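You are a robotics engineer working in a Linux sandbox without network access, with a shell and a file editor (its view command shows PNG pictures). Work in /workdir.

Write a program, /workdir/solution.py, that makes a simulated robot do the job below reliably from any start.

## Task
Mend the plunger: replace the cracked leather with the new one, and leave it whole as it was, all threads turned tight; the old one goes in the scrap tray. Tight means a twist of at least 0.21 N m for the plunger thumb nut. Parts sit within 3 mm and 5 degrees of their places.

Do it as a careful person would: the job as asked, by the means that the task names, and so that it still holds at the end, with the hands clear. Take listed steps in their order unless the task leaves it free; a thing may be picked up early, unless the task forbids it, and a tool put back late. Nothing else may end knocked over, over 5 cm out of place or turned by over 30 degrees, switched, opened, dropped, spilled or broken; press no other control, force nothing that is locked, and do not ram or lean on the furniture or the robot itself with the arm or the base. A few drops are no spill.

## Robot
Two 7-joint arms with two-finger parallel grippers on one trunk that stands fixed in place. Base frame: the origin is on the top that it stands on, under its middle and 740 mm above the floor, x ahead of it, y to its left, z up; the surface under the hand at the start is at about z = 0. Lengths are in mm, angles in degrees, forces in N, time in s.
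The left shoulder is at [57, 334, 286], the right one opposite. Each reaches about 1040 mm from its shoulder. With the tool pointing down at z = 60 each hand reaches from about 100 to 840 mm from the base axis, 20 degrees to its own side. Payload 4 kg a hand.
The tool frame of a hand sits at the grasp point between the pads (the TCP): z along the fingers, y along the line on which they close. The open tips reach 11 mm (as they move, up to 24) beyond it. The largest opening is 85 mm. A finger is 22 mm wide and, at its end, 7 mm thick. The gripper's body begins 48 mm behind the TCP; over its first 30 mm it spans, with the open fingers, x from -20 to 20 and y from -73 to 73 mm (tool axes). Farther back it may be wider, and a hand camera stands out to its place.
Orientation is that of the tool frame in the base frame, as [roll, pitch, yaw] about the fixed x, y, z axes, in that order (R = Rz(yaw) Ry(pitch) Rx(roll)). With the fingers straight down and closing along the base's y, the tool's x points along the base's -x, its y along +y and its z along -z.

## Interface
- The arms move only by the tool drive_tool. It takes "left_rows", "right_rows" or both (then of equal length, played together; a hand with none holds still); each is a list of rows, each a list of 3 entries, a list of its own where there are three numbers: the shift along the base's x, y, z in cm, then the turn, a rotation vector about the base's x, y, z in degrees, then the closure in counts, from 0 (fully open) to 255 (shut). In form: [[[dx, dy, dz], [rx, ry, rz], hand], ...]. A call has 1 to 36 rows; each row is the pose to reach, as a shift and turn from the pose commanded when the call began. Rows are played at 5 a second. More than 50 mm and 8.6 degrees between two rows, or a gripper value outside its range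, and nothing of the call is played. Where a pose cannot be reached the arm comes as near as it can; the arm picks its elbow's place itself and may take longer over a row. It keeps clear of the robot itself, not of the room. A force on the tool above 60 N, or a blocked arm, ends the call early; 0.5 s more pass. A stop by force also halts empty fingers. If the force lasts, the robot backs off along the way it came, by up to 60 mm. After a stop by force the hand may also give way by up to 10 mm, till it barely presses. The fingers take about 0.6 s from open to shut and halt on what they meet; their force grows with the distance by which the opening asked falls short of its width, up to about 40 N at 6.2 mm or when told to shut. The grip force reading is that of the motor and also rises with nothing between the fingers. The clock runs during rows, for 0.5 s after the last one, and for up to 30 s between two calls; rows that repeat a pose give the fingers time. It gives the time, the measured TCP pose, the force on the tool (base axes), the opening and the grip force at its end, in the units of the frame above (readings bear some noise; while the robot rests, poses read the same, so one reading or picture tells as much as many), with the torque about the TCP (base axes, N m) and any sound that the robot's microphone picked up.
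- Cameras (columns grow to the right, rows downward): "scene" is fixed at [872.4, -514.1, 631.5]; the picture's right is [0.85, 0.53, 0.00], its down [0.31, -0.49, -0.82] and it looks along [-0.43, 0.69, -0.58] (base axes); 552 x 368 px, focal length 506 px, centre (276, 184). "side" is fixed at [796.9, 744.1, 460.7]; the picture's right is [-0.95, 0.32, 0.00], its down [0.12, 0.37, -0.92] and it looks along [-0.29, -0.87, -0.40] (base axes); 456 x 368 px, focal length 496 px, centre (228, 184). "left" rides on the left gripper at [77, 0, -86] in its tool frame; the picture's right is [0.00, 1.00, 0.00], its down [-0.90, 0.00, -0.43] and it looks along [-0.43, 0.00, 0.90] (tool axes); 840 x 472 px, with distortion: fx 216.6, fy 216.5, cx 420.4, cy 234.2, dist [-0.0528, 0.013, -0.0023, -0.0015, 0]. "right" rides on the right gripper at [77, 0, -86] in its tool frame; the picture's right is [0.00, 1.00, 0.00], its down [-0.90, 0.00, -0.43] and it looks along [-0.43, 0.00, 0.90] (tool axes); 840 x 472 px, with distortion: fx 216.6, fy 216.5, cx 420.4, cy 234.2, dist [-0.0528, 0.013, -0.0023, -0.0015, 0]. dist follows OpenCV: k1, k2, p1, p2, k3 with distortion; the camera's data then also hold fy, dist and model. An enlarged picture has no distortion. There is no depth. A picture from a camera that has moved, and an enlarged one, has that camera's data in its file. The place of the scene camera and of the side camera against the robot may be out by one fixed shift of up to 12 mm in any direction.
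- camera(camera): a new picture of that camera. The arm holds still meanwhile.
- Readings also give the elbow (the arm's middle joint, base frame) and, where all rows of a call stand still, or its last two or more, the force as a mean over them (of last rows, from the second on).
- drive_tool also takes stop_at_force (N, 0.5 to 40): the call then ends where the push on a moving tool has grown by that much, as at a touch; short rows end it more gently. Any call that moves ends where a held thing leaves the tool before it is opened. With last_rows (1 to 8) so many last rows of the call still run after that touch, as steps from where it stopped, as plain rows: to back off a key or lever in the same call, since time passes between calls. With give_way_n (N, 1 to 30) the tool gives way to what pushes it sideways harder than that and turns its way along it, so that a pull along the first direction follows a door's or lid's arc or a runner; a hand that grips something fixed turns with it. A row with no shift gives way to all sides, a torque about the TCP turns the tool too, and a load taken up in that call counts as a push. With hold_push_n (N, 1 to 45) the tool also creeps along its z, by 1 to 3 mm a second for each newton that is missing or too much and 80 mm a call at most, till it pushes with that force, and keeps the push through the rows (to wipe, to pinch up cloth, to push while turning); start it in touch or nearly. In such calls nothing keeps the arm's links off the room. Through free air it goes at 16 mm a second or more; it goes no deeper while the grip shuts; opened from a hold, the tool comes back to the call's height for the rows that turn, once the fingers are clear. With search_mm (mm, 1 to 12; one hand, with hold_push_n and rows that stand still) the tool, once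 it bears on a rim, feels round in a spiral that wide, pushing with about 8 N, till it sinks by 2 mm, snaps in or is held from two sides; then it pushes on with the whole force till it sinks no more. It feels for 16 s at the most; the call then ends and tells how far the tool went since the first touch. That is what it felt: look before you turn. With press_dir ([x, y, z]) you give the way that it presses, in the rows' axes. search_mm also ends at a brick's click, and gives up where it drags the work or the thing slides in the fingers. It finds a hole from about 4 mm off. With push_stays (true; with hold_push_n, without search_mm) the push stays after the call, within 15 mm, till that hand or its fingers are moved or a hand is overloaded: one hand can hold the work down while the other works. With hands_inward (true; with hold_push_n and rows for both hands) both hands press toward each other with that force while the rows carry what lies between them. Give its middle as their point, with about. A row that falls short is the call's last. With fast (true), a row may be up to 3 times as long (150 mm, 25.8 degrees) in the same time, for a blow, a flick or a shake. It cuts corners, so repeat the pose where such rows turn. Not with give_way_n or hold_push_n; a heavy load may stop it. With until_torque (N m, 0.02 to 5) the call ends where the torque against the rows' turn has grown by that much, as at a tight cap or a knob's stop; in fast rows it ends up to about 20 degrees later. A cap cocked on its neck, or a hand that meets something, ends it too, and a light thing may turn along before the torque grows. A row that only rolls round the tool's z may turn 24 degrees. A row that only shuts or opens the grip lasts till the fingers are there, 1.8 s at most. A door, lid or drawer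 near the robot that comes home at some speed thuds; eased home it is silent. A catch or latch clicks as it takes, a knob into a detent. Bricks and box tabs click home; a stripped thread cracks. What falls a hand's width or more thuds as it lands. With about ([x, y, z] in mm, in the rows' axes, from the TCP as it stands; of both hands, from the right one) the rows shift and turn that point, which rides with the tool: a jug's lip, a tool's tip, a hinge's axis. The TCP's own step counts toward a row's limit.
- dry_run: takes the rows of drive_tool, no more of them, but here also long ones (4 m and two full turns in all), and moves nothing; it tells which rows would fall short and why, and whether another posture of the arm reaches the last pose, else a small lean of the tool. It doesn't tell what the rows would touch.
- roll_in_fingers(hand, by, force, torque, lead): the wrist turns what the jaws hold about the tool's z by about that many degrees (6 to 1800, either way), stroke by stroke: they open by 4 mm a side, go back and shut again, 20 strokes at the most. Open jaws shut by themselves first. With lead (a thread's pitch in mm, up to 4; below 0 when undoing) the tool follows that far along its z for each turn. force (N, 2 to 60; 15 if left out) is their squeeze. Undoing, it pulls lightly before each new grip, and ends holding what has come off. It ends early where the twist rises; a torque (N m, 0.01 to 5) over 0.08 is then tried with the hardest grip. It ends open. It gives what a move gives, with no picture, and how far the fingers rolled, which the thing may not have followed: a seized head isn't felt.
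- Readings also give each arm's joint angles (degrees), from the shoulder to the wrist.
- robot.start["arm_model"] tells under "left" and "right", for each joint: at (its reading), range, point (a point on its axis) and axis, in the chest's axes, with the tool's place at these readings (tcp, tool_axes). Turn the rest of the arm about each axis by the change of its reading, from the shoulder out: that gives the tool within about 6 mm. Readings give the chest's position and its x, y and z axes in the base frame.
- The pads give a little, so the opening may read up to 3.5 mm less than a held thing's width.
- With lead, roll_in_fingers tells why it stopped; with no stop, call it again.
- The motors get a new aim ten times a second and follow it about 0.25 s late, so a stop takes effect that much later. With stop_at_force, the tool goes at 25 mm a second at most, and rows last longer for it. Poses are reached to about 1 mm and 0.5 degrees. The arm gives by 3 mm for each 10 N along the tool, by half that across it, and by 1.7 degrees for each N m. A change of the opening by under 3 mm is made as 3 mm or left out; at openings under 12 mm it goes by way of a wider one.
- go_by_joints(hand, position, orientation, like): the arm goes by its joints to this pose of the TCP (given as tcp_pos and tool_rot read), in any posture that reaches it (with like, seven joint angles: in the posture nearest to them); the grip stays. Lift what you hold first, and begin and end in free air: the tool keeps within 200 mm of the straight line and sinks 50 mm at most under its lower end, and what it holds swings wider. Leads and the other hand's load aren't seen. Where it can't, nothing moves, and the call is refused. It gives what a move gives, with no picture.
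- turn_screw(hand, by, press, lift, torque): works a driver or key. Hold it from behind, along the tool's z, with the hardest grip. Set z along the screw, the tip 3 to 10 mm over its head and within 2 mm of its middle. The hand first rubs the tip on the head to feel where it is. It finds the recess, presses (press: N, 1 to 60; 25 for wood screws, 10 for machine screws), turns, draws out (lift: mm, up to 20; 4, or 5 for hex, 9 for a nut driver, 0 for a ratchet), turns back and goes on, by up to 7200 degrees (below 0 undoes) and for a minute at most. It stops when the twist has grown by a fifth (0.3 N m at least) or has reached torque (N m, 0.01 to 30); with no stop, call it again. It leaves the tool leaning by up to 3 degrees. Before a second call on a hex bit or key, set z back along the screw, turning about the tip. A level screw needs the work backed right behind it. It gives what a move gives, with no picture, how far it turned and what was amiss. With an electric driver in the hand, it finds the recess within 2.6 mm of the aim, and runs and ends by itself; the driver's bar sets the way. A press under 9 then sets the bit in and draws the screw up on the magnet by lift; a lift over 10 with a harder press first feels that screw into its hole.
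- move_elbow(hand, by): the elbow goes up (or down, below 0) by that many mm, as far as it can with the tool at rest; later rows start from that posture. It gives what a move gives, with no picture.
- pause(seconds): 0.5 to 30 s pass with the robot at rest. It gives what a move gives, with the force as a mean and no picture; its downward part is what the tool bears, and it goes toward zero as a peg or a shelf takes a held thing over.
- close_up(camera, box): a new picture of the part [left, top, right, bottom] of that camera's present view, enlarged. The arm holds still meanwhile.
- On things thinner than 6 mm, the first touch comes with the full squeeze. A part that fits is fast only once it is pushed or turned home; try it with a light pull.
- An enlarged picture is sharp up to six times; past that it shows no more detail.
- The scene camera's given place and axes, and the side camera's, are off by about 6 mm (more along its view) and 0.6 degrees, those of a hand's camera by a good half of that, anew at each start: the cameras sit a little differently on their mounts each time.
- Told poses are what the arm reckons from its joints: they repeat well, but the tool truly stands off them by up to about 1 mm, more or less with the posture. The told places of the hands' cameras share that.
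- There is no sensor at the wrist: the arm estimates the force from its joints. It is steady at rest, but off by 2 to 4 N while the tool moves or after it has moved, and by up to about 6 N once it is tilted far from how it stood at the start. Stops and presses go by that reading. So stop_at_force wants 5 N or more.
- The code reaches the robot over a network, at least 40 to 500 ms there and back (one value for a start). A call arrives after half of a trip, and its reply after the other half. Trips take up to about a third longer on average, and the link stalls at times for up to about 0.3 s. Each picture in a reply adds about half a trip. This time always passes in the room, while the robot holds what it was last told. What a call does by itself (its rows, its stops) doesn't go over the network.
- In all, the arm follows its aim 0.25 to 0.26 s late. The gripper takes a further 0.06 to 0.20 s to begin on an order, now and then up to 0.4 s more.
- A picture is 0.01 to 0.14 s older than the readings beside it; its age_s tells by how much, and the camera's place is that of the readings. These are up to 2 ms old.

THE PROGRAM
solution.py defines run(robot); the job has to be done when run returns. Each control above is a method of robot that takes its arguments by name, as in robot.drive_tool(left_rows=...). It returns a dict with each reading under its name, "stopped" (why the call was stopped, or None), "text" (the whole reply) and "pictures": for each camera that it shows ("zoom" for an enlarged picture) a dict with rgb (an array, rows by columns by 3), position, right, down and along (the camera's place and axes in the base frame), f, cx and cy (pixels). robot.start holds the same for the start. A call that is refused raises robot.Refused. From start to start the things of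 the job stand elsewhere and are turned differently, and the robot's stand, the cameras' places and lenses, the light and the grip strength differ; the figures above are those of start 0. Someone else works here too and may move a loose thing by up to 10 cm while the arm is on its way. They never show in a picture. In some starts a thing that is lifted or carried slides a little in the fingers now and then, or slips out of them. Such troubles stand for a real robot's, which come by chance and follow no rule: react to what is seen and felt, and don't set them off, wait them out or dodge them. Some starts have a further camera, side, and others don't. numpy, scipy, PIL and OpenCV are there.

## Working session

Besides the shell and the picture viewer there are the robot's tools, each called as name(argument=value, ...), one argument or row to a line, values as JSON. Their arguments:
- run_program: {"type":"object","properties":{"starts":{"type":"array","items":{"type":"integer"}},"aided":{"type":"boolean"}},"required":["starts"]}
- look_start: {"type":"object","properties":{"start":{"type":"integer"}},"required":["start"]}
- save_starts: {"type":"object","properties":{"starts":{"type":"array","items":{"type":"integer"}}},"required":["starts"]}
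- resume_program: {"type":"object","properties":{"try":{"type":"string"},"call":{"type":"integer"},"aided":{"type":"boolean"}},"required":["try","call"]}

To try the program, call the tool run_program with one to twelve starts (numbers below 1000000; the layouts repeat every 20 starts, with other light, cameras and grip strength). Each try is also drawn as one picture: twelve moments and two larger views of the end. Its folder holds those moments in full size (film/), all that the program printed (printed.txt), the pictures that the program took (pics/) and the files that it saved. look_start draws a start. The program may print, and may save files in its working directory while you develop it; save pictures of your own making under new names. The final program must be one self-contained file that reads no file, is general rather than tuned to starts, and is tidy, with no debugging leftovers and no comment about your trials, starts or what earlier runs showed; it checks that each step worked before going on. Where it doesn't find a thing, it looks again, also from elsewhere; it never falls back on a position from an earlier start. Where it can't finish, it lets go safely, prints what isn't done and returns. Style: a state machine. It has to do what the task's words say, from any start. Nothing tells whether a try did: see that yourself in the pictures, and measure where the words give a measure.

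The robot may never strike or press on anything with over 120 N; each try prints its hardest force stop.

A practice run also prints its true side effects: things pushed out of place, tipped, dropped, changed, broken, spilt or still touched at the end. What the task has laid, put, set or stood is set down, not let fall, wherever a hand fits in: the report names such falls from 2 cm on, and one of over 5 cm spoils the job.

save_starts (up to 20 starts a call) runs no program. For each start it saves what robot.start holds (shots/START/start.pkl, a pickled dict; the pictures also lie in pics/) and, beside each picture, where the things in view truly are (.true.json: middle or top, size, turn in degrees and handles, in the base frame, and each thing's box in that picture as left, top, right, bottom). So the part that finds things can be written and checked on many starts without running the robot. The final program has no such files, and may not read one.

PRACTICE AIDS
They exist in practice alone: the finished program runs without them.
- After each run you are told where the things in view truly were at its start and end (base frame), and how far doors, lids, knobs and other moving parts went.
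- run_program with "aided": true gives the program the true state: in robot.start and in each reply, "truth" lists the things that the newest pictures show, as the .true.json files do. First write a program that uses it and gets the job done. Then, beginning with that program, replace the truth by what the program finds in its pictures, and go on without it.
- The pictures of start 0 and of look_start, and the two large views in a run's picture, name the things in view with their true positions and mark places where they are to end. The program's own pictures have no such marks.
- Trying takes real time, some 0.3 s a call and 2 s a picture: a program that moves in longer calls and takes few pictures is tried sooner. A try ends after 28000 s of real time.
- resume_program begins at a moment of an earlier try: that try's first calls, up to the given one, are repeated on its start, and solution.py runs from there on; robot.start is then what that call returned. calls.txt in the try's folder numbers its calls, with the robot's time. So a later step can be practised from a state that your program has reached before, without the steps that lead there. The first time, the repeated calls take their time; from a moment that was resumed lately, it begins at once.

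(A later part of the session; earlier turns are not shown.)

View /workdir/tmp/scenes0.png

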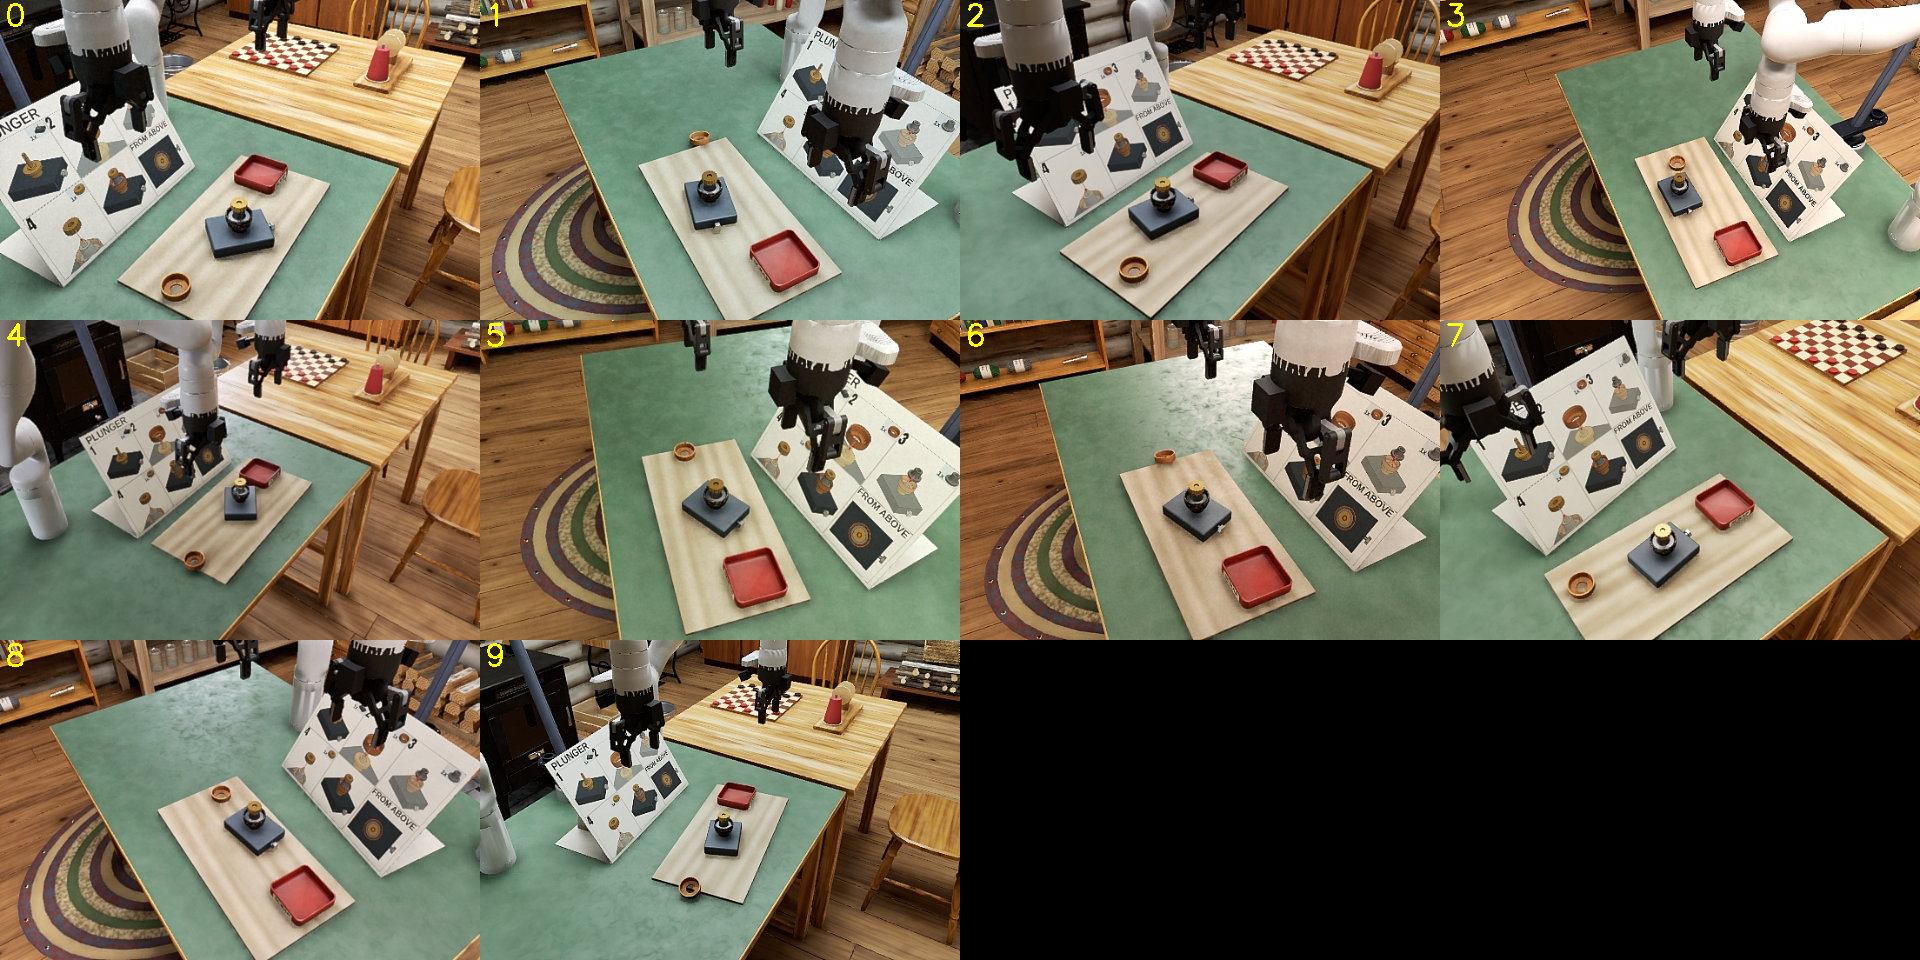

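View /workdir/tmp/scenes1.png

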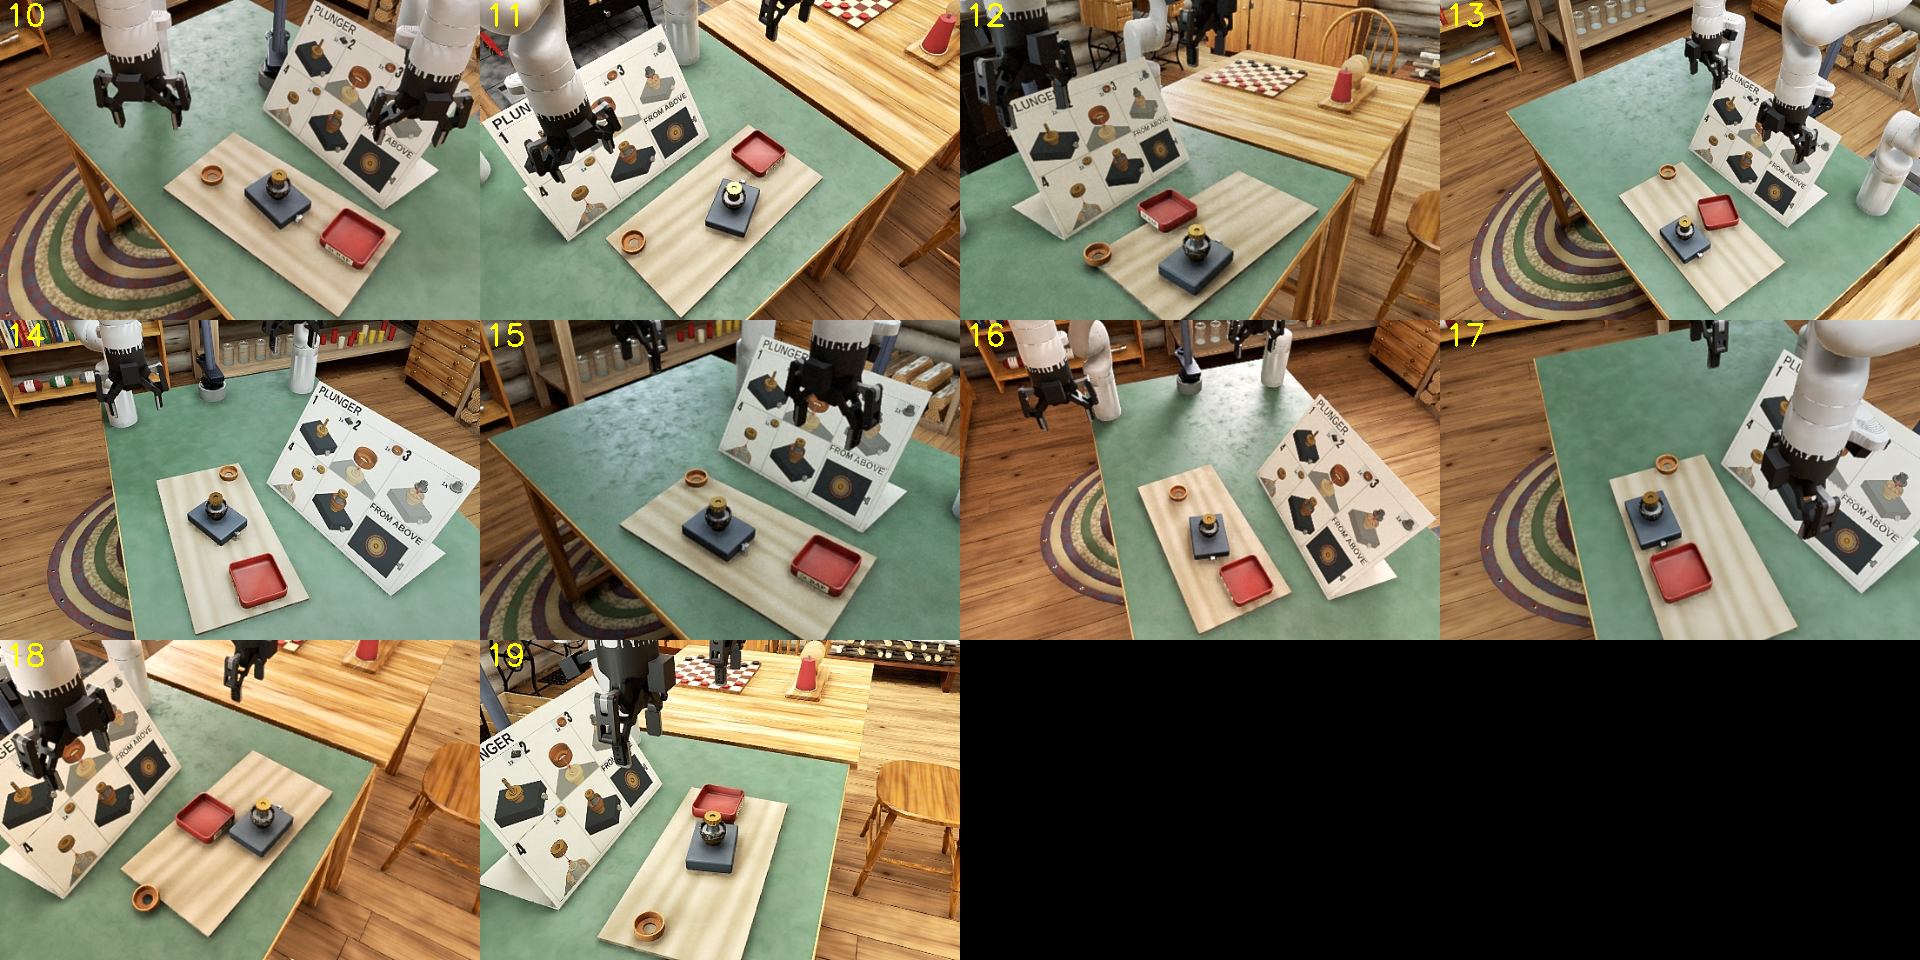

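```bash
cd /workdir && cat > base.py <<'EOF'
import numpy as np, cv2, pickle, json
from scipy.spatial.transform import Rotation as Rot

def rotm(rpy): return Rot.from_euler('xyz', rpy, degrees=True).as_matrix()
def Rz(a): return Rot.from_euler('z', a, degrees=True).as_matrix()
def Ry(a): return Rot.from_euler('y', a, degrees=True).as_matrix()
def Rx(a): return Rot.from_euler('x', a, degrees=True).as_matrix()
DOWN = np.diag([-1., 1., -1.])

class X:
    def __init__(s, robot):
        s.r = robot; s.last = robot.start; s.g = {'left':0,'right':0}; s.n=0; s.truth={}
        s.upd(robot.start)
    def upd(s, rep):
        if 'left_tcp_pos' in rep: s.last = rep
        for t in (rep.get('truth') or []):
            if isinstance(t, dict): s.truth[t['name']] = t
        return rep
    def pose(s, h): return np.array(s.last[h+'_tcp_pos'],float), rotm(s.last[h+'_tool_rot'])
    def brief(s,h,tag=''):
        l=s.last
        print(tag, 't',l['time_s'], 'p',l[h+'_tcp_pos'],'r',l[h+'_tool_rot'],'F',l[h+'_contact_force'],'T',l[h+'_ft_torque'],'o',l[h+'_opening'],'g',l[h+'_grip_force'],'j',l[h+'_joint angles'],'stop',l.get('stopped'))
    def move(s, h, p=None, R=None, g=None, step=35., rstep=8., hold=1, **kw):
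        p0,R0 = s.pose(h)
        p = p0 if p is None else np.array(p,float); R = R0 if R is None else R
        if g is not None: s.g[h]=g
        d=p-p0; rv=Rot.from_matrix(R@R0.T).as_rotvec(degrees=True)
        n=max(1,int(np.ceil(max(np.linalg.norm(d)/step,np.linalg.norm(rv)/rstep))))
        rows=[[list(map(float,d*k/n/10)),list(map(float,rv*k/n)),s.g[h]] for k in range(1,n+1)]
        rows+= [rows[-1]]*hold
        return s.upd(s.r.drive_tool(**{h+'_rows':rows},**kw))
    def grip(s,h,g,n=3):
        s.g[h]=g
        return s.upd(s.r.drive_tool(**{h+'_rows':[[[0,0,0],[0,0,0],g]]*n}))
    def zoom(s, cam, box, name=None):
        rep=s.upd(s.r.close_up(camera=cam, box=[int(round(b)) for b in box]))
        pic=rep['pictures']['zoom']
        if name: s.save(pic,name)
        return pic
    def cam(s, cam, name=None):
        rep=s.upd(s.r.camera(camera=cam)); pic=rep['pictures'][cam]
        if name: s.save(pic,name)
        return pic
    def save(s,pic,name):
        cv2.imwrite(name+'.png', pic['rgb'][:,:,::-1])
        pickle.dump(dict(pic=pic,last={k:v for k,v in s.last.items() if k!='pictures'},truth=s.truth),open(name+'.pkl','wb'))

def project(pic,P):
    d=np.array(P,float)-pic['position']
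    x=d@pic['right']/(d@pic['along']); y=d@pic['down']/(d@pic['along'])
    if 'dist' in pic:
        k1,k2,p1,p2,k3=pic['dist']; r2=x*x+y*y; k=1+k1*r2+k2*r2*r2+k3*r2**3
        x,y=x*k+2*p1*x*y+p2*(r2+2*x*x), y*k+p1*(r2+2*y*y)+2*p2*x*y
    return np.array([pic['cx']+pic['f']*x, pic['cy']+pic.get('fy',pic['f'])*y])
def handcam(x,h):
    p,R=x.pose(h); s=x.r.start['pictures'][h] if h in x.r.start.get('pictures',{}) else None
    return dict(position=p+R@np.array([77,0,-86.]),right=R@np.array([0,1.,0]),down=R@np.array([-.902,0,-.431]),along=R@np.array([-.431,0,.902]),f=216.6,cx=420.4,cy=234.2,dist=[-0.0528,0.013,-0.0023,-0.0015,0])
def around(pic,P,w,hh=None):
    u=project(pic,P); hh=hh or w
    return [u[0]-w,u[1]-hh,u[0]+w,u[1]+hh]
EOF
cat > e1.py <<'EOF'
def run(robot):
    x=X(robot)
    print(robot.start.get('truth'))
    print([m for m in dir(robot) if not m.startswith('_')])
    nut=np.array([543,32,94.]); new=np.array([517,-135,18.])
    h='right'
    rep=x.move(h,[480,-300,330],DOWN); print(rep['text']); print(list(rep), list(rep.get('pictures',{})))
    sc=x.cam('scene','a_scene')
    p=x.zoom('scene',[0,60,230,335],'a_leaflet'); print({k:(v if k!='rgb' else v.shape) for k,v in p.items()}); print(x.last['text'])
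    p=x.zoom('scene',around(sc,[543,32,60],50,45),'a_plunger_scene'); print({k:(v if k!='rgb' else v.shape) for k,v in p.items()})
    sd=x.cam('side','a_side')
    x.zoom('side',around(sd,[543,32,60],45,40),'a_plunger_side')
    x.move(h,[543,32,200],DOWN); x.move(h,[543,32,150],DOWN); x.brief(h)
    c=x.cam(h,'b_full')
    p=x.zoom(h,around(c,[543,32,80],70),'b_plunger'); print({k:(v if k!='rgb' else v.shape) for k,v in p.items()})
    p=x.zoom(h,around(c,[543,32,80],70,40),'b_plunger2'); print({k:(v if k!='rgb' else v.shape) for k,v in p.items()})
    # low side view
    x.move(h,[543,-60,200],Rz(90)@DOWN)
    x.move(h,[543,-60,110],Rz(90)@Ry(-25)@DOWN); x.brief(h)
    c=x.cam(h,'c_full')
    p=x.zoom(h,around(c,[543,32,70],70),'c_plunger')
    x.move(h,[517,-135,150],Rz(90)@DOWN)
    x.move(h,[517,-135,80],Rz(90)@DOWN); x.brief(h)
    c=x.cam(h,'d_full')
    p=x.zoom(h,around(c,new,60),'d_new')
    x.move(h,[517,-135,200],Rz(90)@DOWN)
EOF
cat base.py e1.py > solution.py
```

```text
(no output)
```

run_program(
  starts=[0],
  aided=true,
)

```text
start 0: the program ran to its end; ended at 16 s after 20 calls; force stops 0; side effects: none; picture: runs/002_start0/film.png
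truly, at the start (base frame, mm): plunger body middle [547.0, 37.0, 53.0], turned 47.0 degrees; new leather middle [517.0, -135.0, 18.0], turned -40.0 degrees; iron spreader middle [543.0, 32.0, 74.0], turned 47.0 degrees; plunger thumb nut middle [543.0, 32.0, 94.0], turned 47.0 degrees; cracked leather middle [543.0, 32.0, 66.0], turned 47.0 degrees; scrap top [485.0, 225.0, 13.0], turned 92.0 degrees; plunger leaflet middle [234.0, -28.0, 133.0], turned 93.0 degrees; scrap tray middle [485.0, 225.0, 23.0], turned 92.0 degrees; plunger work board middle [522.0, 61.0, 5.0], turned 92.0 degrees
truly, at the end (base frame, mm): plunger body middle [547.0, 37.0, 53.0], turned 47.0 degrees; new leather middle [517.0, -135.0, 18.0], turned -40.0 degrees; iron spreader middle [543.0, 32.0, 74.0], turned 47.0 degrees; plunger thumb nut middle [543.0, 32.0, 94.0], turned 47.0 degrees; cracked leather middle [543.0, 32.0, 66.0], turned 47.0 degrees; scrap top [485.0, 225.0, 13.0], turned 92.0 degrees; plunger work board middle [522.0, 61.0, 5.0], turned 92.0 degrees; plunger leaflet middle [234.0, -28.0, 133.0], turned 93.0 degrees; scrap tray middle [485.0, 225.0, 23.0], turned 92.0 degrees
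ntact_force', 'right_ft_torque', 'right_opening', 'right_grip_force', 'right_joint angles', 'right_elbow', "right joints allow a turn about the tool's z of", 'chest position', 'chest axes', 'truth', 'pictures'] []
{'position': array([ 872.4, -514.1,  631.5]), 'right': array([0.8479, 0.5302, 0.    ]), 'down': array([ 0.3056, -0.4887, -0.8172]), 'along': array([-0.4333,  0.6928, -0.5764]), 'f': 676.5, 'cx': 369.3, 'cy': 165.9, 'age_s': 0.087, 'rgb': (368, 552, 3)}
time_s: 1.8
left_tcp_pos: [471.8, 270.9, 330.7]
left_tool_rot: [179.8, 0.3, 180.0]
left_contact_force: [-0.1, 0.0, 0.1]
left_ft_torque: [0.01, -0.02, 0.01]
left_opening: 85.3
left_grip_force: 0.1
left_joint angles: [-33.8, 26.3, -65.3, 83.9, 24.2, 84.7, 148.6]
left_elbow: [206.0, 438.2, 665.9]
right_tcp_pos: [480.4, -300.7, 330.1]
right_tool_rot: [179.9, 0.1, -180.0]
right_contact_force: [-0.2, -0.3, 1.0]
right_ft_torque: [0.02, -0.1, 0.03]
right_opening: 85.3
right_grip_force: 0.1
right_joint angles: [-20.1, 18.4, -33.5, 83.4, 10.1, 81.2, 166.4]
right_elbow: [179.0, -381.0, 685.9]
right joints allow a turn about the tool's z of: [360.0, -10.0]
chest position: [-0.0, 0.0, 286.0]
chest axes: [[1.0, -0.0001, 0.0], [0.0001, 1.0, 0.0], [0.0, 0.0, 1.0]]
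{'position': array([ 872.4, -514.1,  631.5]), 'right': array([0.8479, 0.5302, 0.    ]), 'down': array([ 0.3056, -0.4887, -0.8172]), 'along': array([-0.4333,  0.6928, -0.5764]), 'f': 2067.1, 'cx': 251.5, 'cy': -57.2, 'age_s': 0.052, 'rgb': (368, 552, 3)}
 t 7.3 p [543.1, 30.8, 150.0] r [179.9, 0.2, -180.0] F [-1.8, 2.4, 2.0] T [-0.36, -0.29, 0.02] o 85.3 g 0.0 j [23.5, 50.7, -29.6, 63.0, 23.8, 71.7, 128.8] stop None
{'position': array([466.5,  31.7, 235.3]), 'right': array([-0.0013,  1.    ,  0.0024]), 'down': array([9.017e-01, 2.000e-04, 4.323e-01]), 'along': array([ 0.4323,  0.0027, -0.9017]), 'f': 724.9, 'cx': 420.8, 'cy': 230.3, 'age_s': 0.05, 'rgb': (475, 840, 3)}
{'position': array([466.5,  31.7, 235.3]), 'right': array([-0.0014,  1.    ,  0.0023]), 'down': array([9.017e-01, 3.000e-04, 4.324e-01]), 'along': array([ 0.4324,  0.0027, -0.9017]), 'f': 1274.0, 'cx': 421.4, 'cy': 225.9, 'age_s': 0.048, 'rgb': (475, 840, 3)}
 t 12.3 p [541.7, -42.9, 182.9] r [179.9, 2.0, -107.8] F [-1.0, -0.4, 1.6] T [0.07, -0.03, 0.14] o 85.3 g 0.0 j [3.8, 84.3, -118.9, 72.7, 93.3, 117.3, 175.1] stop None
 t 14.5 p [534.9, -55.2, 172.9] r [-179.7, 1.7, -105.8] F [-0.5, -2.0, 1.6] T [0.31, -0.19, 0.01] o 85.3 g 0.0 j [1.9, 85.4, -118.4, 76.6, 92.6, 117.1, 175.3] stop None
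```

```bash
cd /workdir && ls -R runs/002_start0 | head -70; cat runs/002_start0/calls.txt; head -c 3000 runs/002_start0/printed.txt
```

```text
runs/002_start0:
a_leaflet.pkl
a_leaflet.png
a_plunger_scene.pkl
a_plunger_scene.png
a_plunger_side.pkl
a_plunger_side.png
a_scene.pkl
a_scene.png
a_side.pkl
a_side.png
b_full.pkl
b_full.png
b_plunger.pkl
b_plunger.png
b_plunger2.pkl
b_plunger2.png
c_full.pkl
c_full.png
c_plunger.pkl
c_plunger.png
calls.txt
d_full.pkl
d_full.png
d_new.pkl
d_new.png
film
film.png
pics
printed.txt
solution.py

runs/002_start0/film:
00_0s.png
01_0s.png
02_2s.png
03_2s.png
04_2s.png
05_7s.png
06_7s.png
07_12s.png
08_12s.png
09_12s.png
10_16s.png
11_16s.png

runs/002_start0/pics:
000_left.json
000_left.png
000_right.json
000_right.png
000_scene.json
000_scene.png
000_side.json
000_side.png
002_scene.json
002_scene.png
003_zoom.json
003_zoom.png
004_zoom.json
004_zoom.png
005_side.json
005_side.png
006_zoom.json
006_zoom.png
010_right.json
010_right.png
011_zoom.json
011_zoom.png
012_zoom.json
1 1.8 s drive_tool
2 2.0 s camera
3 2.2 s close_up
4 2.4 s close_up
5 2.7 s camera
6 2.9 s close_up
7 6.0 s drive_tool
8 7.3 s drive_tool
9 7.4 s camera
10 7.6 s close_up
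11 7.9 s close_up
12 11.5 s drive_tool
13 12.3 s drive_tool
14 12.5 s camera
15 12.7 s close_up
16 13.6 s drive_tool
17 14.5 s drive_tool
18 14.6 s camera
19 14.9 s close_up
20 15.8 s drive_tool
[{'name': 'plunger body', 'centre': [547.0, 37.0, 53.0], 'size': [133.0, 90.0, 89.0], 'yaw': 47.0, 'tilt': 0, 'foot_top_z': [9.0, 98.0]}, {'name': 'new leather', 'centre': [517.0, -135.0, 18.0], 'size': [52.0, 52.0, 17.0], 'yaw': -40.0, 'tilt': 0, 'foot_top_z': [9.0, 26.0]}, {'name': 'iron spreader', 'centre': [543.0, 32.0, 74.0], 'size': [41.0, 41.0, 26.0], 'yaw': 47.0, 'tilt': 0, 'foot_top_z': [61.0, 87.0]}, {'name': 'plunger thumb nut', 'centre': [543.0, 32.0, 94.0], 'size': [32.0, 32.0, 14.0], 'yaw': 47.0, 'tilt': 0, 'foot_top_z': [87.0, 101.0]}, {'name': 'cracked leather', 'centre': [543.0, 32.0, 66.0], 'size': [52.0, 52.0, 17.0], 'yaw': 47.0, 'tilt': 0, 'foot_top_z': [58.0, 75.0]}, {'name': 'scrap', 'top': [485.0, 225.0, 13.0], 'size': [94.0, 94.0], 'yaw': 92.0}, {'name': 'plunger leaflet', 'centre': [234.0, -28.0, 133.0], 'size': [420.0, 193.0, 265.0], 'yaw': 93.0, 'tilt': 0, 'foot_top_z': [0.0, 265.0]}, {'name': 'scrap tray', 'centre': [485.0, 225.0, 23.0], 'size': [100.0, 100.0, 28.0], 'yaw': 92.0, 'tilt': 0, 'foot_top_z': [9.0, 37.0]}, {'name': 'plunger work board', 'centre': [522.0, 61.0, 5.0], 'size': [460.0, 240.0, 9.0], 'yaw': 92.0, 'tilt': 0, 'foot_top_z': [0.0, 9.0]}]
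['Refused', 'start']
time_s: 1.8
left_tcp_pos: [471.8, 270.9, 330.7]
left_tool_rot: [179.8, 0.3, 180.0]
left_contact_force: [-0.1, 0.0, 0.1]
left_ft_torque: [0.01, -0.02, 0.01]
left_opening: 85.3
left_grip_force: 0.1
left_joint angles: [-33.8, 26.3, -65.3, 83.9, 24.2, 84.7, 148.6]
left_elbow: [206.0, 438.2, 665.9]
right_tcp_pos: [480.4, -300.7, 330.1]
right_tool_rot: [179.9, 0.1, -180.0]
right_contact_force: [-0.2, -0.3, 1.0]
right_ft_torque: [0.02, -0.1, 0.03]
right_opening: 85.3
right_grip_force: 0.1
right_joint angles: [-20.1, 18.4, -33.5, 83.4, 10.1, 81.2, 166.4]
right_elbow: [179.0, -381.0, 685.9]
right joints allow a turn about the tool's z of: [360.0, -10.0]
chest position: [-0.0, 0.0, 286.0]
chest axes: [[1.0, -0.0001, 0.0], [0.0001, 1.0, 0.0], [0.0, 0.0, 1.0]]
['stopped', 'text', 'time_s', 'left_tcp_pos', 'left_tool_rot', 'left_contact_force', 'left_ft_torque', 'left_opening', 'left_grip_force', 'left_joint angles', 'left_elbow', 'right_tcp_pos', 'right_tool_rot', 'right_contact_force', 'right_ft_torque', 'right_opening', 'right_grip_force', 'right_joint angles', 'right_elbow', "right joints allow a turn about the tool's z of", 'chest position', 'chest axes', 'truth', 'pictures'] []
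{'position': array([ 872.4, -514.1,  631.5]), 'right': array([0.8479, 0.5302, 0.    ]), 'down': array([ 0.3056, -0.4887, -0.8172]), 'along': array([-0.4333,  0.6928, -0.5764]), 'f': 676.5, 'cx': 369.3, 'cy': 165.9, 'age_s': 0.087, 'rgb': (368, 552, 3)}
time_s: 1.8
left_tcp_pos: [471.8, 270.9, 330.7]
left_tool_rot: [179.8, 0.3, 180.0]
left_contact_force: [-0.1, 0.0, 0.1]
left_ft_torque: [0.01, -0.02, 0.01]
left_opening: 85.3
left_grip_force: 0.1
left_joint angles: [-33.8, 26.3, -65.3, 83.9, 24.2, 84.7, 148.6]
left_elbow: [206.0, 438.2, 665.9]
right_tcp_pos: [480.4, -300.7, 330.1]
```

```bash
cd /workdir && python3 -c "
import cv2,numpy as np
d='runs/002_start0/'
a=[cv2.resize(cv2.imread(d+n+'.png'),None,fx=1,fy=1) for n in ['a_leaflet','a_plunger_scene','a_plunger_side','b_plunger2']]
H=475
a=[cv2.resize(i,(int(i.shape[1]*H/i.shape[0]),H),interpolation=cv2.INTER_CUBIC) for i in a]
r1=np.hstack(a[:2]); r2=np.hstack(a[2:]); W=max(r1.shape[1],r2.shape[1])
p=lambda r: np.pad(r,((0,0),(0,W-r.shape[1]),(0,0)))
cv2.imwrite('tmp/v.png',np.vstack([p(r1),p(r2)]))
"
```

```text
(no output)
```

View /workdir/tmp/v.png

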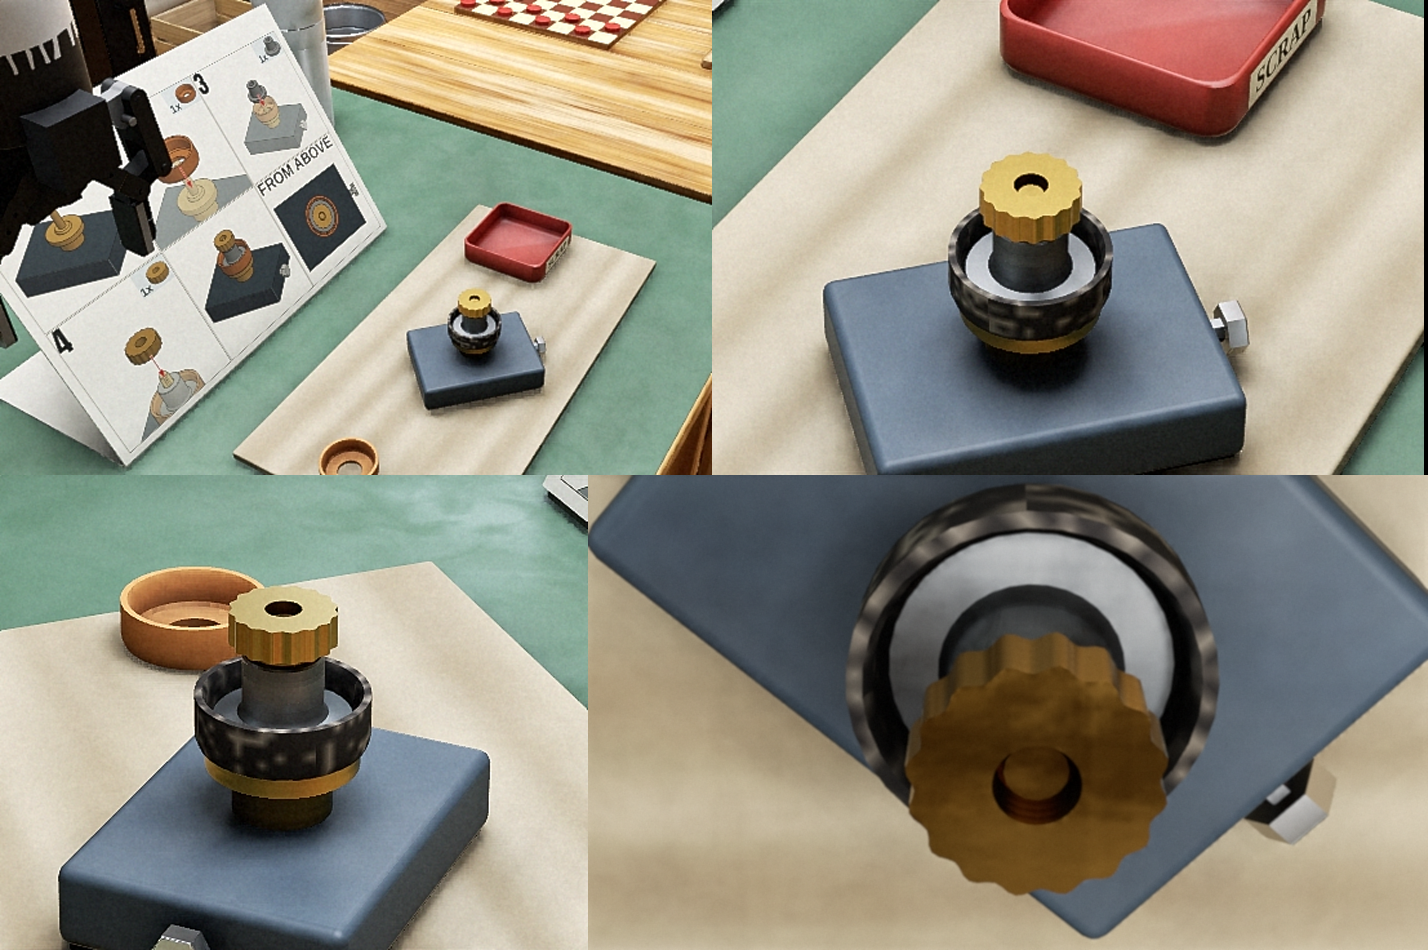

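```bash
cd /workdir && cat > e2.py <<'EOF'
def tr(x,*names):
    for n in names:
        t=x.truth.get(n); print('   ',n,t and (t.get('centre'),t.get('yaw'),t.get('tilt'),t.get('foot_top_z')))
def short(rep,h='right'):
    print('\n'.join(l for l in rep['text'].split('\n') if not l.startswith(('left' if h=='right' else 'right','chest'))))
def settle(x,h,p,R,g=None):
    x.move(h,p,R,g=g,hold=2)
    for i in range(3):
        if np.linalg.norm(x.pose(h)[0]-p)<0.3: break
        x.move(h,p,R,hold=2)
        x.brief(h,'settle')
def run(robot):
    x=X(robot); h='right'
    R=Rz(-90)@DOWN
    sd=robot.start['pictures']['side']
    settle(x,h,np.array([543,32,170.]),R,g=100)
    x.brief(h)
    settle(x,h,np.array([543,32,113.]),R)
    x.brief(h)
    x.zoom('side',around(sd,[543,32,90],38,30),'s0')
    x.zoom(h,around(handcam(x,h),[543,32,95],70,40),'h0')
    x.grip(h,175); x.brief(h,'grip')
    x.zoom('side',around(sd,[543,32,90],38,30),'s1')
    x.zoom(h,around(handcam(x,h),[543,32,95],70,40),'h1')
    rep=x.upd(robot.roll_in_fingers(hand=h,by=-720,force=30,lead=-1.5)); short(rep)
    x.zoom('side',around(sd,[543,32,90],38,30),'s2'); tr(x,'plunger thumb nut','plunger body')
    rep=x.upd(robot.roll_in_fingers(hand=h,by=-720,force=20,lead=-1.5)); short(rep)
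    x.zoom('side',around(sd,[543,32,90],38,30),'s3'); tr(x,'plunger thumb nut','plunger body')
EOF
cat base.py e2.py > solution.py
cat > mont.py <<'EOF'
import sys,cv2,numpy as np
def mont(files,out='tmp/v.png',cols=3,W=620):
    ims=[]
    for f in files:
        im=cv2.imread(f) if isinstance(f,str) else f
        if im is None: continue
        im=cv2.resize(im,(W,int(im.shape[0]*W/im.shape[1])),interpolation=cv2.INTER_AREA if im.shape[1]>W else cv2.INTER_CUBIC)
        if isinstance(f,str): cv2.putText(im,f.split('/')[-1][:-4],(4,16),0,.55,(0,255,255),1)
        ims.append(im)
    H=max(i.shape[0] for i in ims)
    ims=[np.pad(i,((0,H-i.shape[0]),(0,0),(0,0))) for i in ims]
    while len(ims)%cols: ims.append(np.zeros_like(ims[0]))
    cv2.imwrite(out,np.vstack([np.hstack(ims[i:i+cols]) for i in range(0,len(ims),cols)]))
if __name__=='__main__':
    d=sys.argv[1]; cols=int(sys.argv[2]); W=int(sys.argv[3])
    mont([f'{d}/{n}.png' for n in sys.argv[4:]],cols=cols,W=W)
EOF
```

```text
(no output)
```

run_program(
  starts=[0],
  aided=true,
)

```text
start 0: the program ran to its end; ended at 165 s after 17 calls; force stops 0; side effects: none; picture: runs/003_start0/film.png
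truly, at the start (base frame, mm): plunger body middle [547.0, 37.0, 53.0], turned 47.0 degrees; new leather middle [517.0, -135.0, 18.0], turned -40.0 degrees; iron spreader middle [543.0, 32.0, 74.0], turned 47.0 degrees; plunger thumb nut middle [543.0, 32.0, 94.0], turned 47.0 degrees; cracked leather middle [543.0, 32.0, 66.0], turned 47.0 degrees; scrap top [485.0, 225.0, 13.0], turned 92.0 degrees; plunger leaflet middle [234.0, -28.0, 133.0], turned 93.0 degrees; scrap tray middle [485.0, 225.0, 23.0], turned 92.0 degrees; plunger work board middle [522.0, 61.0, 5.0], turned 92.0 degrees
truly, at the end (base frame, mm): plunger body middle [547.0, 37.0, 53.0], turned 47.0 degrees; new leather middle [517.0, -135.0, 18.0], turned -40.0 degrees; iron spreader middle [543.0, 32.0, 75.0], turned 47.0 degrees; plunger thumb nut middle [543.0, 32.0, 100.0], turned 45.0 degrees; cracked leather middle [543.0, 32.0, 67.0], turned 47.0 degrees; scrap top [485.0, 225.0, 13.0], turned 92.0 degrees; plunger work board middle [522.0, 61.0, 5.0], turned 92.0 degrees; scrap tray middle [485.0, 225.0, 23.0], turned 92.0 degrees; plunger leaflet middle [234.0, -28.0, 133.0], turned 93.0 degrees
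 [543.4, 31.5, 170.0] r [-179.9, 0.4, 89.9] F [-0.5, -0.2, 0.4] T [-0.05, -0.09, 0.02] o 52.5 g 0.1 j [31.7, 47.4, -11.4, 60.7, 9.0, 73.1, 47.8] stop None
settle t 5.9 p [542.8, 32.3, 169.8] r [179.7, 0.1, 90.4] F [-1.0, -0.4, 3.2] T [0.17, -0.05, -0.03] o 52.5 g 0.2 j [31.7, 47.0, -11.5, 61.5, 9.1, 72.2, 48.0] stop None
settle t 7.2 p [543.2, 32.0, 170.9] r [179.9, -0.3, 89.9] F [0.3, -0.7, 2.8] T [0.05, -0.05, -0.11] o 52.5 g 0.1 j [31.3, 46.9, -11.6, 61.5, 8.7, 72.2, 47.9] stop None
 t 7.2 p [543.2, 32.0, 170.9] r [179.9, -0.3, 89.9] F [0.3, -0.7, 2.8] T [0.05, -0.05, -0.11] o 52.5 g 0.1 j [31.3, 46.9, -11.6, 61.5, 8.7, 72.2, 47.9] stop None
settle t 9.9 p [542.9, 32.0, 113.4] r [180.0, 0.3, 89.9] F [-1.1, -0.1, 0.4] T [0.01, -0.06, 0.09] o 52.5 g 0.2 j [31.6, 50.4, -11.1, 65.5, 9.7, 65.1, 47.0] stop None
settle t 11.1 p [542.8, 32.1, 113.3] r [180.0, 0.3, 89.9] F [-1.2, -0.1, -0.1] T [0.02, -0.06, 0.1] o 52.5 g 0.1 j [31.6, 50.4, -11.1, 65.5, 9.7, 65.1, 47.0] stop None
settle t 12.4 p [543.0, 31.9, 113.1] r [179.8, -0.4, 90.4] F [-0.3, 0.9, 1.6] T [-0.13, 0.0, -0.06] o 52.5 g 0.1 j [31.1, 50.0, -11.5, 66.4, 9.5, 64.1, 47.7] stop None
 t 12.4 p [543.0, 31.9, 113.1] r [179.8, -0.4, 90.4] F [-0.3, 0.9, 1.6] T [-0.13, 0.0, -0.06] o 52.5 g 0.1 j [31.1, 50.0, -11.5, 66.4, 9.5, 64.1, 47.7] stop None
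grip t 14.8 p [543.0, 31.8, 113.0] r [179.8, -0.4, 90.4] F [-0.6, 1.1, 1.4] T [-0.13, -0.11, -0.03] o 30.4 g 19.5 j [31.1, 50.0, -11.5, 66.4, 9.5, 64.1, 47.7] stop None
time_s: 89.5
right_tcp_pos: [543.3, 31.8, 116.0]
right_tool_rot: [-179.7, -0.6, 90.5]
right_contact_force: [-1.7, 0.1, -0.9]
right_mean force: [-1.59, 0.05, -1.0]
right_ft_torque: [-0.01, -0.27, -0.01]
right_opening: 45.5
right_grip_force: 0.1
right_joint angles: [29.0, 50.5, -15.6, 65.6, 12.5, 65.3, 46.2]
right_elbow: [346.0, -178.0, 555.1]
fingers rolled: -720.0
strokes: 6
    plunger thumb nut ([543.0, 32.0, 97.0], 46.0, 0, [90.0, 104.0])
    plunger body ([547.0, 37.0, 53.0], 47.0, 0, [9.0, 98.0])
time_s: 164.4
right_tcp_pos: [543.3, 31.6, 118.4]
right_tool_rot: [-179.0, -1.0, 90.3]
right_contact_force: [0.0, -0.5, 0.2]
right_mean force: [-0.15, -0.36, 0.25]
right_ft_torque: [0.1, 0.08, -0.13]
right_opening: 45.5
right_grip_force: 0.0
right_joint angles: [28.1, 50.8, -16.9, 65.0, 12.7, 66.2, 46.1]
right_elbow: [349.0, -181.9, 553.0]
fingers rolled: -720.0
strokes: 6
    plunger thumb nut ([543.0, 32.0, 100.0], 45.0, 0, [93.0, 107.0])
    plunger body ([547.0, 37.0, 53.0], 47.0, 0, [9.0, 98.0])
```

```bash
cd /workdir && python3 mont.py runs/003_start0 3 620 s0 s1 s2 s3 h0 h1; cat runs/003_start0/calls.txt
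```

```text
1 3.4 s drive_tool
2 4.7 s drive_tool
3 5.9 s drive_tool
4 7.2 s drive_tool
5 8.6 s drive_tool
6 9.9 s drive_tool
7 11.1 s drive_tool
8 12.4 s drive_tool
9 12.5 s close_up
10 12.7 s close_up
11 14.8 s drive_tool
12 14.9 s close_up
13 15.2 s close_up
14 89.5 s roll_in_fingers
15 89.7 s close_up
16 164.4 s roll_in_fingers
17 164.5 s close_up
```

View /workdir/tmp/v.png

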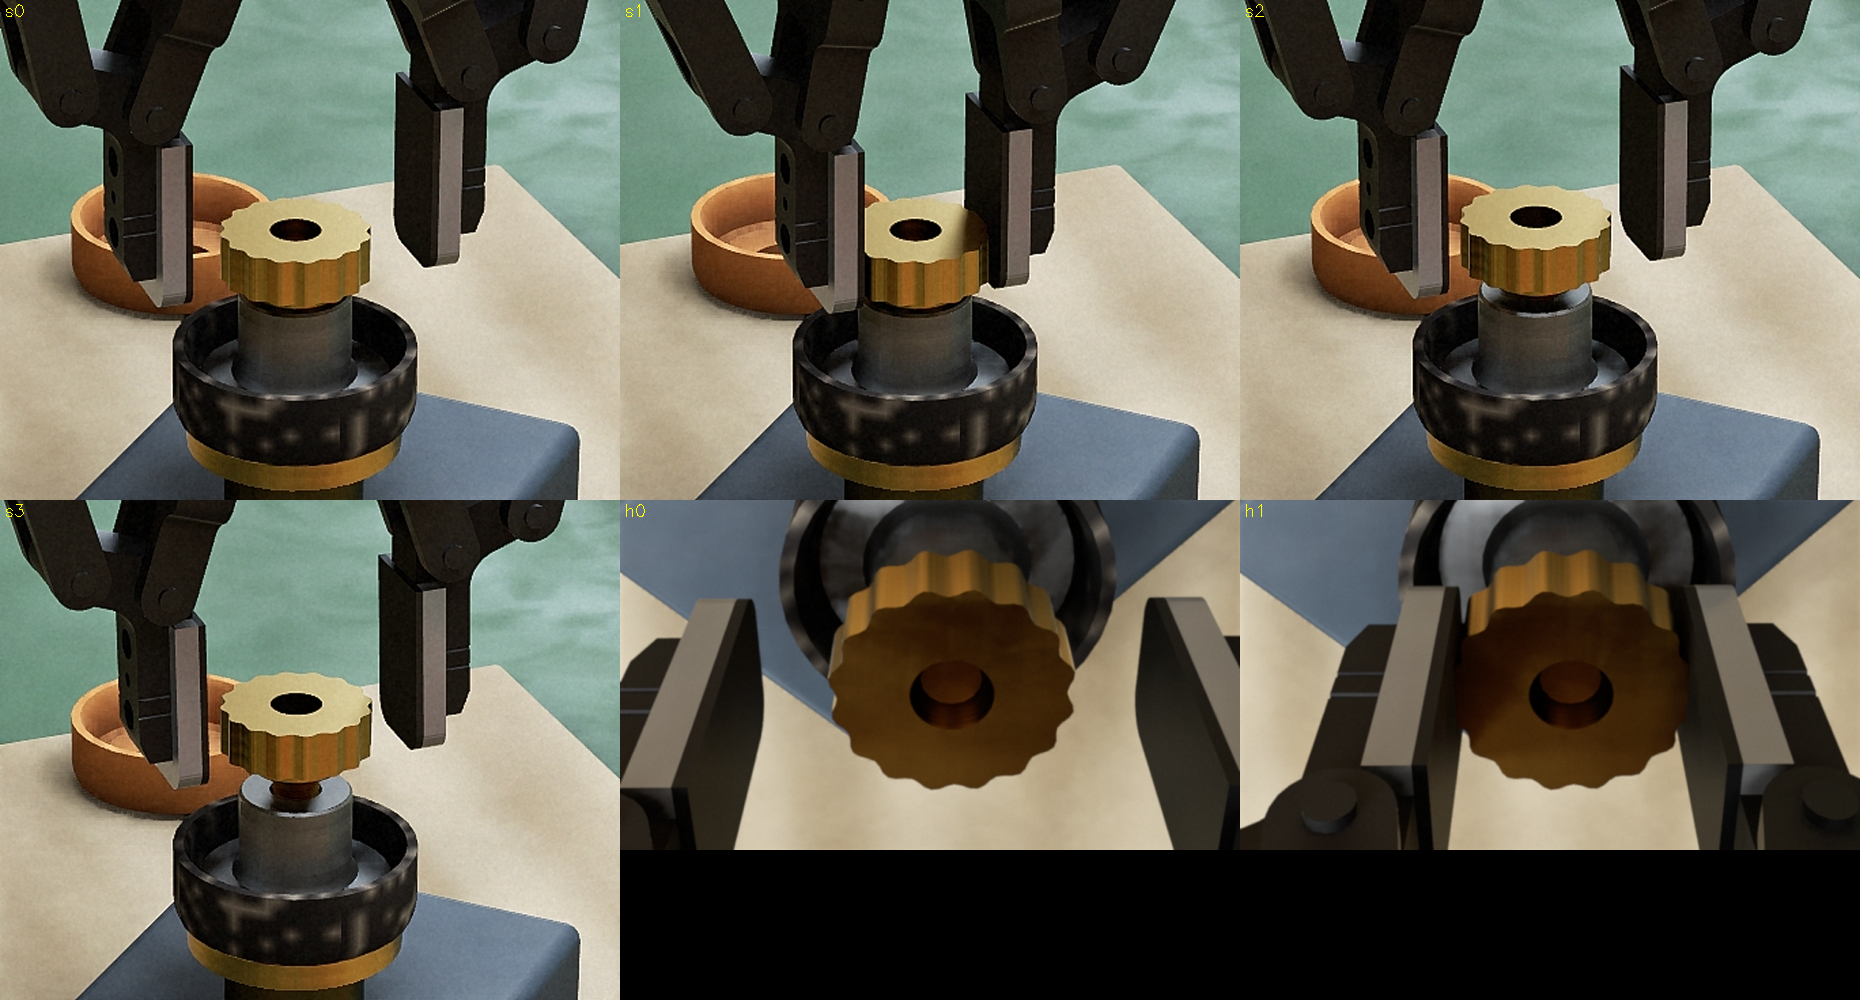

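```bash
cd /workdir && cat >> base.py <<'EOF'
def tr(x,*names):
    for n in names:
        t=x.truth.get(n); print('   ',n,t and (t.get('centre'),t.get('yaw'),t.get('tilt'),t.get('foot_top_z')))
def short(rep,h='right'):
    print('\n'.join(l for l in rep['text'].split('\n') if not l.startswith(('left' if h=='right' else 'right','chest'))))
def settle(x,h,p,R,g=None,tol=0.4):
    p=np.array(p,float)
    x.move(h,p,R,g=g,hold=2)
    for i in range(2):
        if np.linalg.norm(x.pose(h)[0]-p)<tol: break
        x.move(h,p,R,hold=2)
SD={'position': np.array([796.9, 744.1, 460.7]), 'right': np.array([-0.949 ,  0.3152,  0.    ]), 'down': np.array([ 0.1245,  0.3748, -0.9187]), 'along': np.array([-0.2896, -0.8719, -0.395 ]), 'f': 495.5, 'cx': 228.0, 'cy': 184.0}
EOF
cat > e3.py <<'EOF'
def run(robot):
    x=X(robot); h='right'; sd=SD
    R=Rz(-90)@DOWN
    rep=x.upd(robot.roll_in_fingers(hand=h,by=-1800,force=20,lead=-1.5)); short(rep)
    x.zoom('side',around(sd,[543,32,90],38,30),'s0'); tr(x,'plunger thumb nut','plunger body')
    x.zoom(h,around(handcam(x,h),[543,32,105],70,40),'h0')
    x.g[h]=190
    p,_=x.pose(h)
    x.move(h,p+[0,0,30],R,step=8); x.brief(h,'lifted')
    x.zoom('side',around(sd,[543,32,100],38,30),'s1'); tr(x,'plunger thumb nut','plunger body')
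    x.zoom(h,around(handcam(x,h),[543,32,115],70,40),'h1')
    settle(x,h,[590,-80,150],R)
    x.move(h,[590,-80,42],R); x.brief(h,'above')
    x.move(h,[590,-80,28],R,stop_at_force=6,step=3); x.brief(h,'down'); short(x.last)
    x.grip(h,110); x.brief(h,'opened')
    x.move(h,[590,-80,80],R)
    x.zoom(h,around(handcam(x,h),[590,-80,20],70,40),'h2'); tr(x,'plunger thumb nut','plunger body')
    x.move(h,[590,-80,150],R)
    settle(x,h,[543,32,150],R,g=130)
    x.zoom(h,around(handcam(x,h),[543,32,85],70,40),'h3')
    x.zoom('side',around(sd,[543,32,90],38,30),'s3')
    settle(x,h,[543,32,101],R); x.brief(h,'at spreader')
    x.zoom(h,around(handcam(x,h),[543,32,85],70,40),'h4')
    x.grip(h,210); x.brief(h,'grip spreader')
    for k in range(5):
        x.move(h,[543,32,101+3*(k+1)],R,step=2); x.brief(h,'pull')
    x.move(h,[543,32,155],R,step=8); x.brief(h,'pull')
    x.zoom('side',around(sd,[543,32,100],48,40),'s5'); tr(x,'iron spreader','cracked leather','plunger body')
    x.zoom(h,around(handcam(x,h),[543,32,125],70,40),'h5')
EOF
cat base.py e3.py > solution.py
```

```text
(no output)
```

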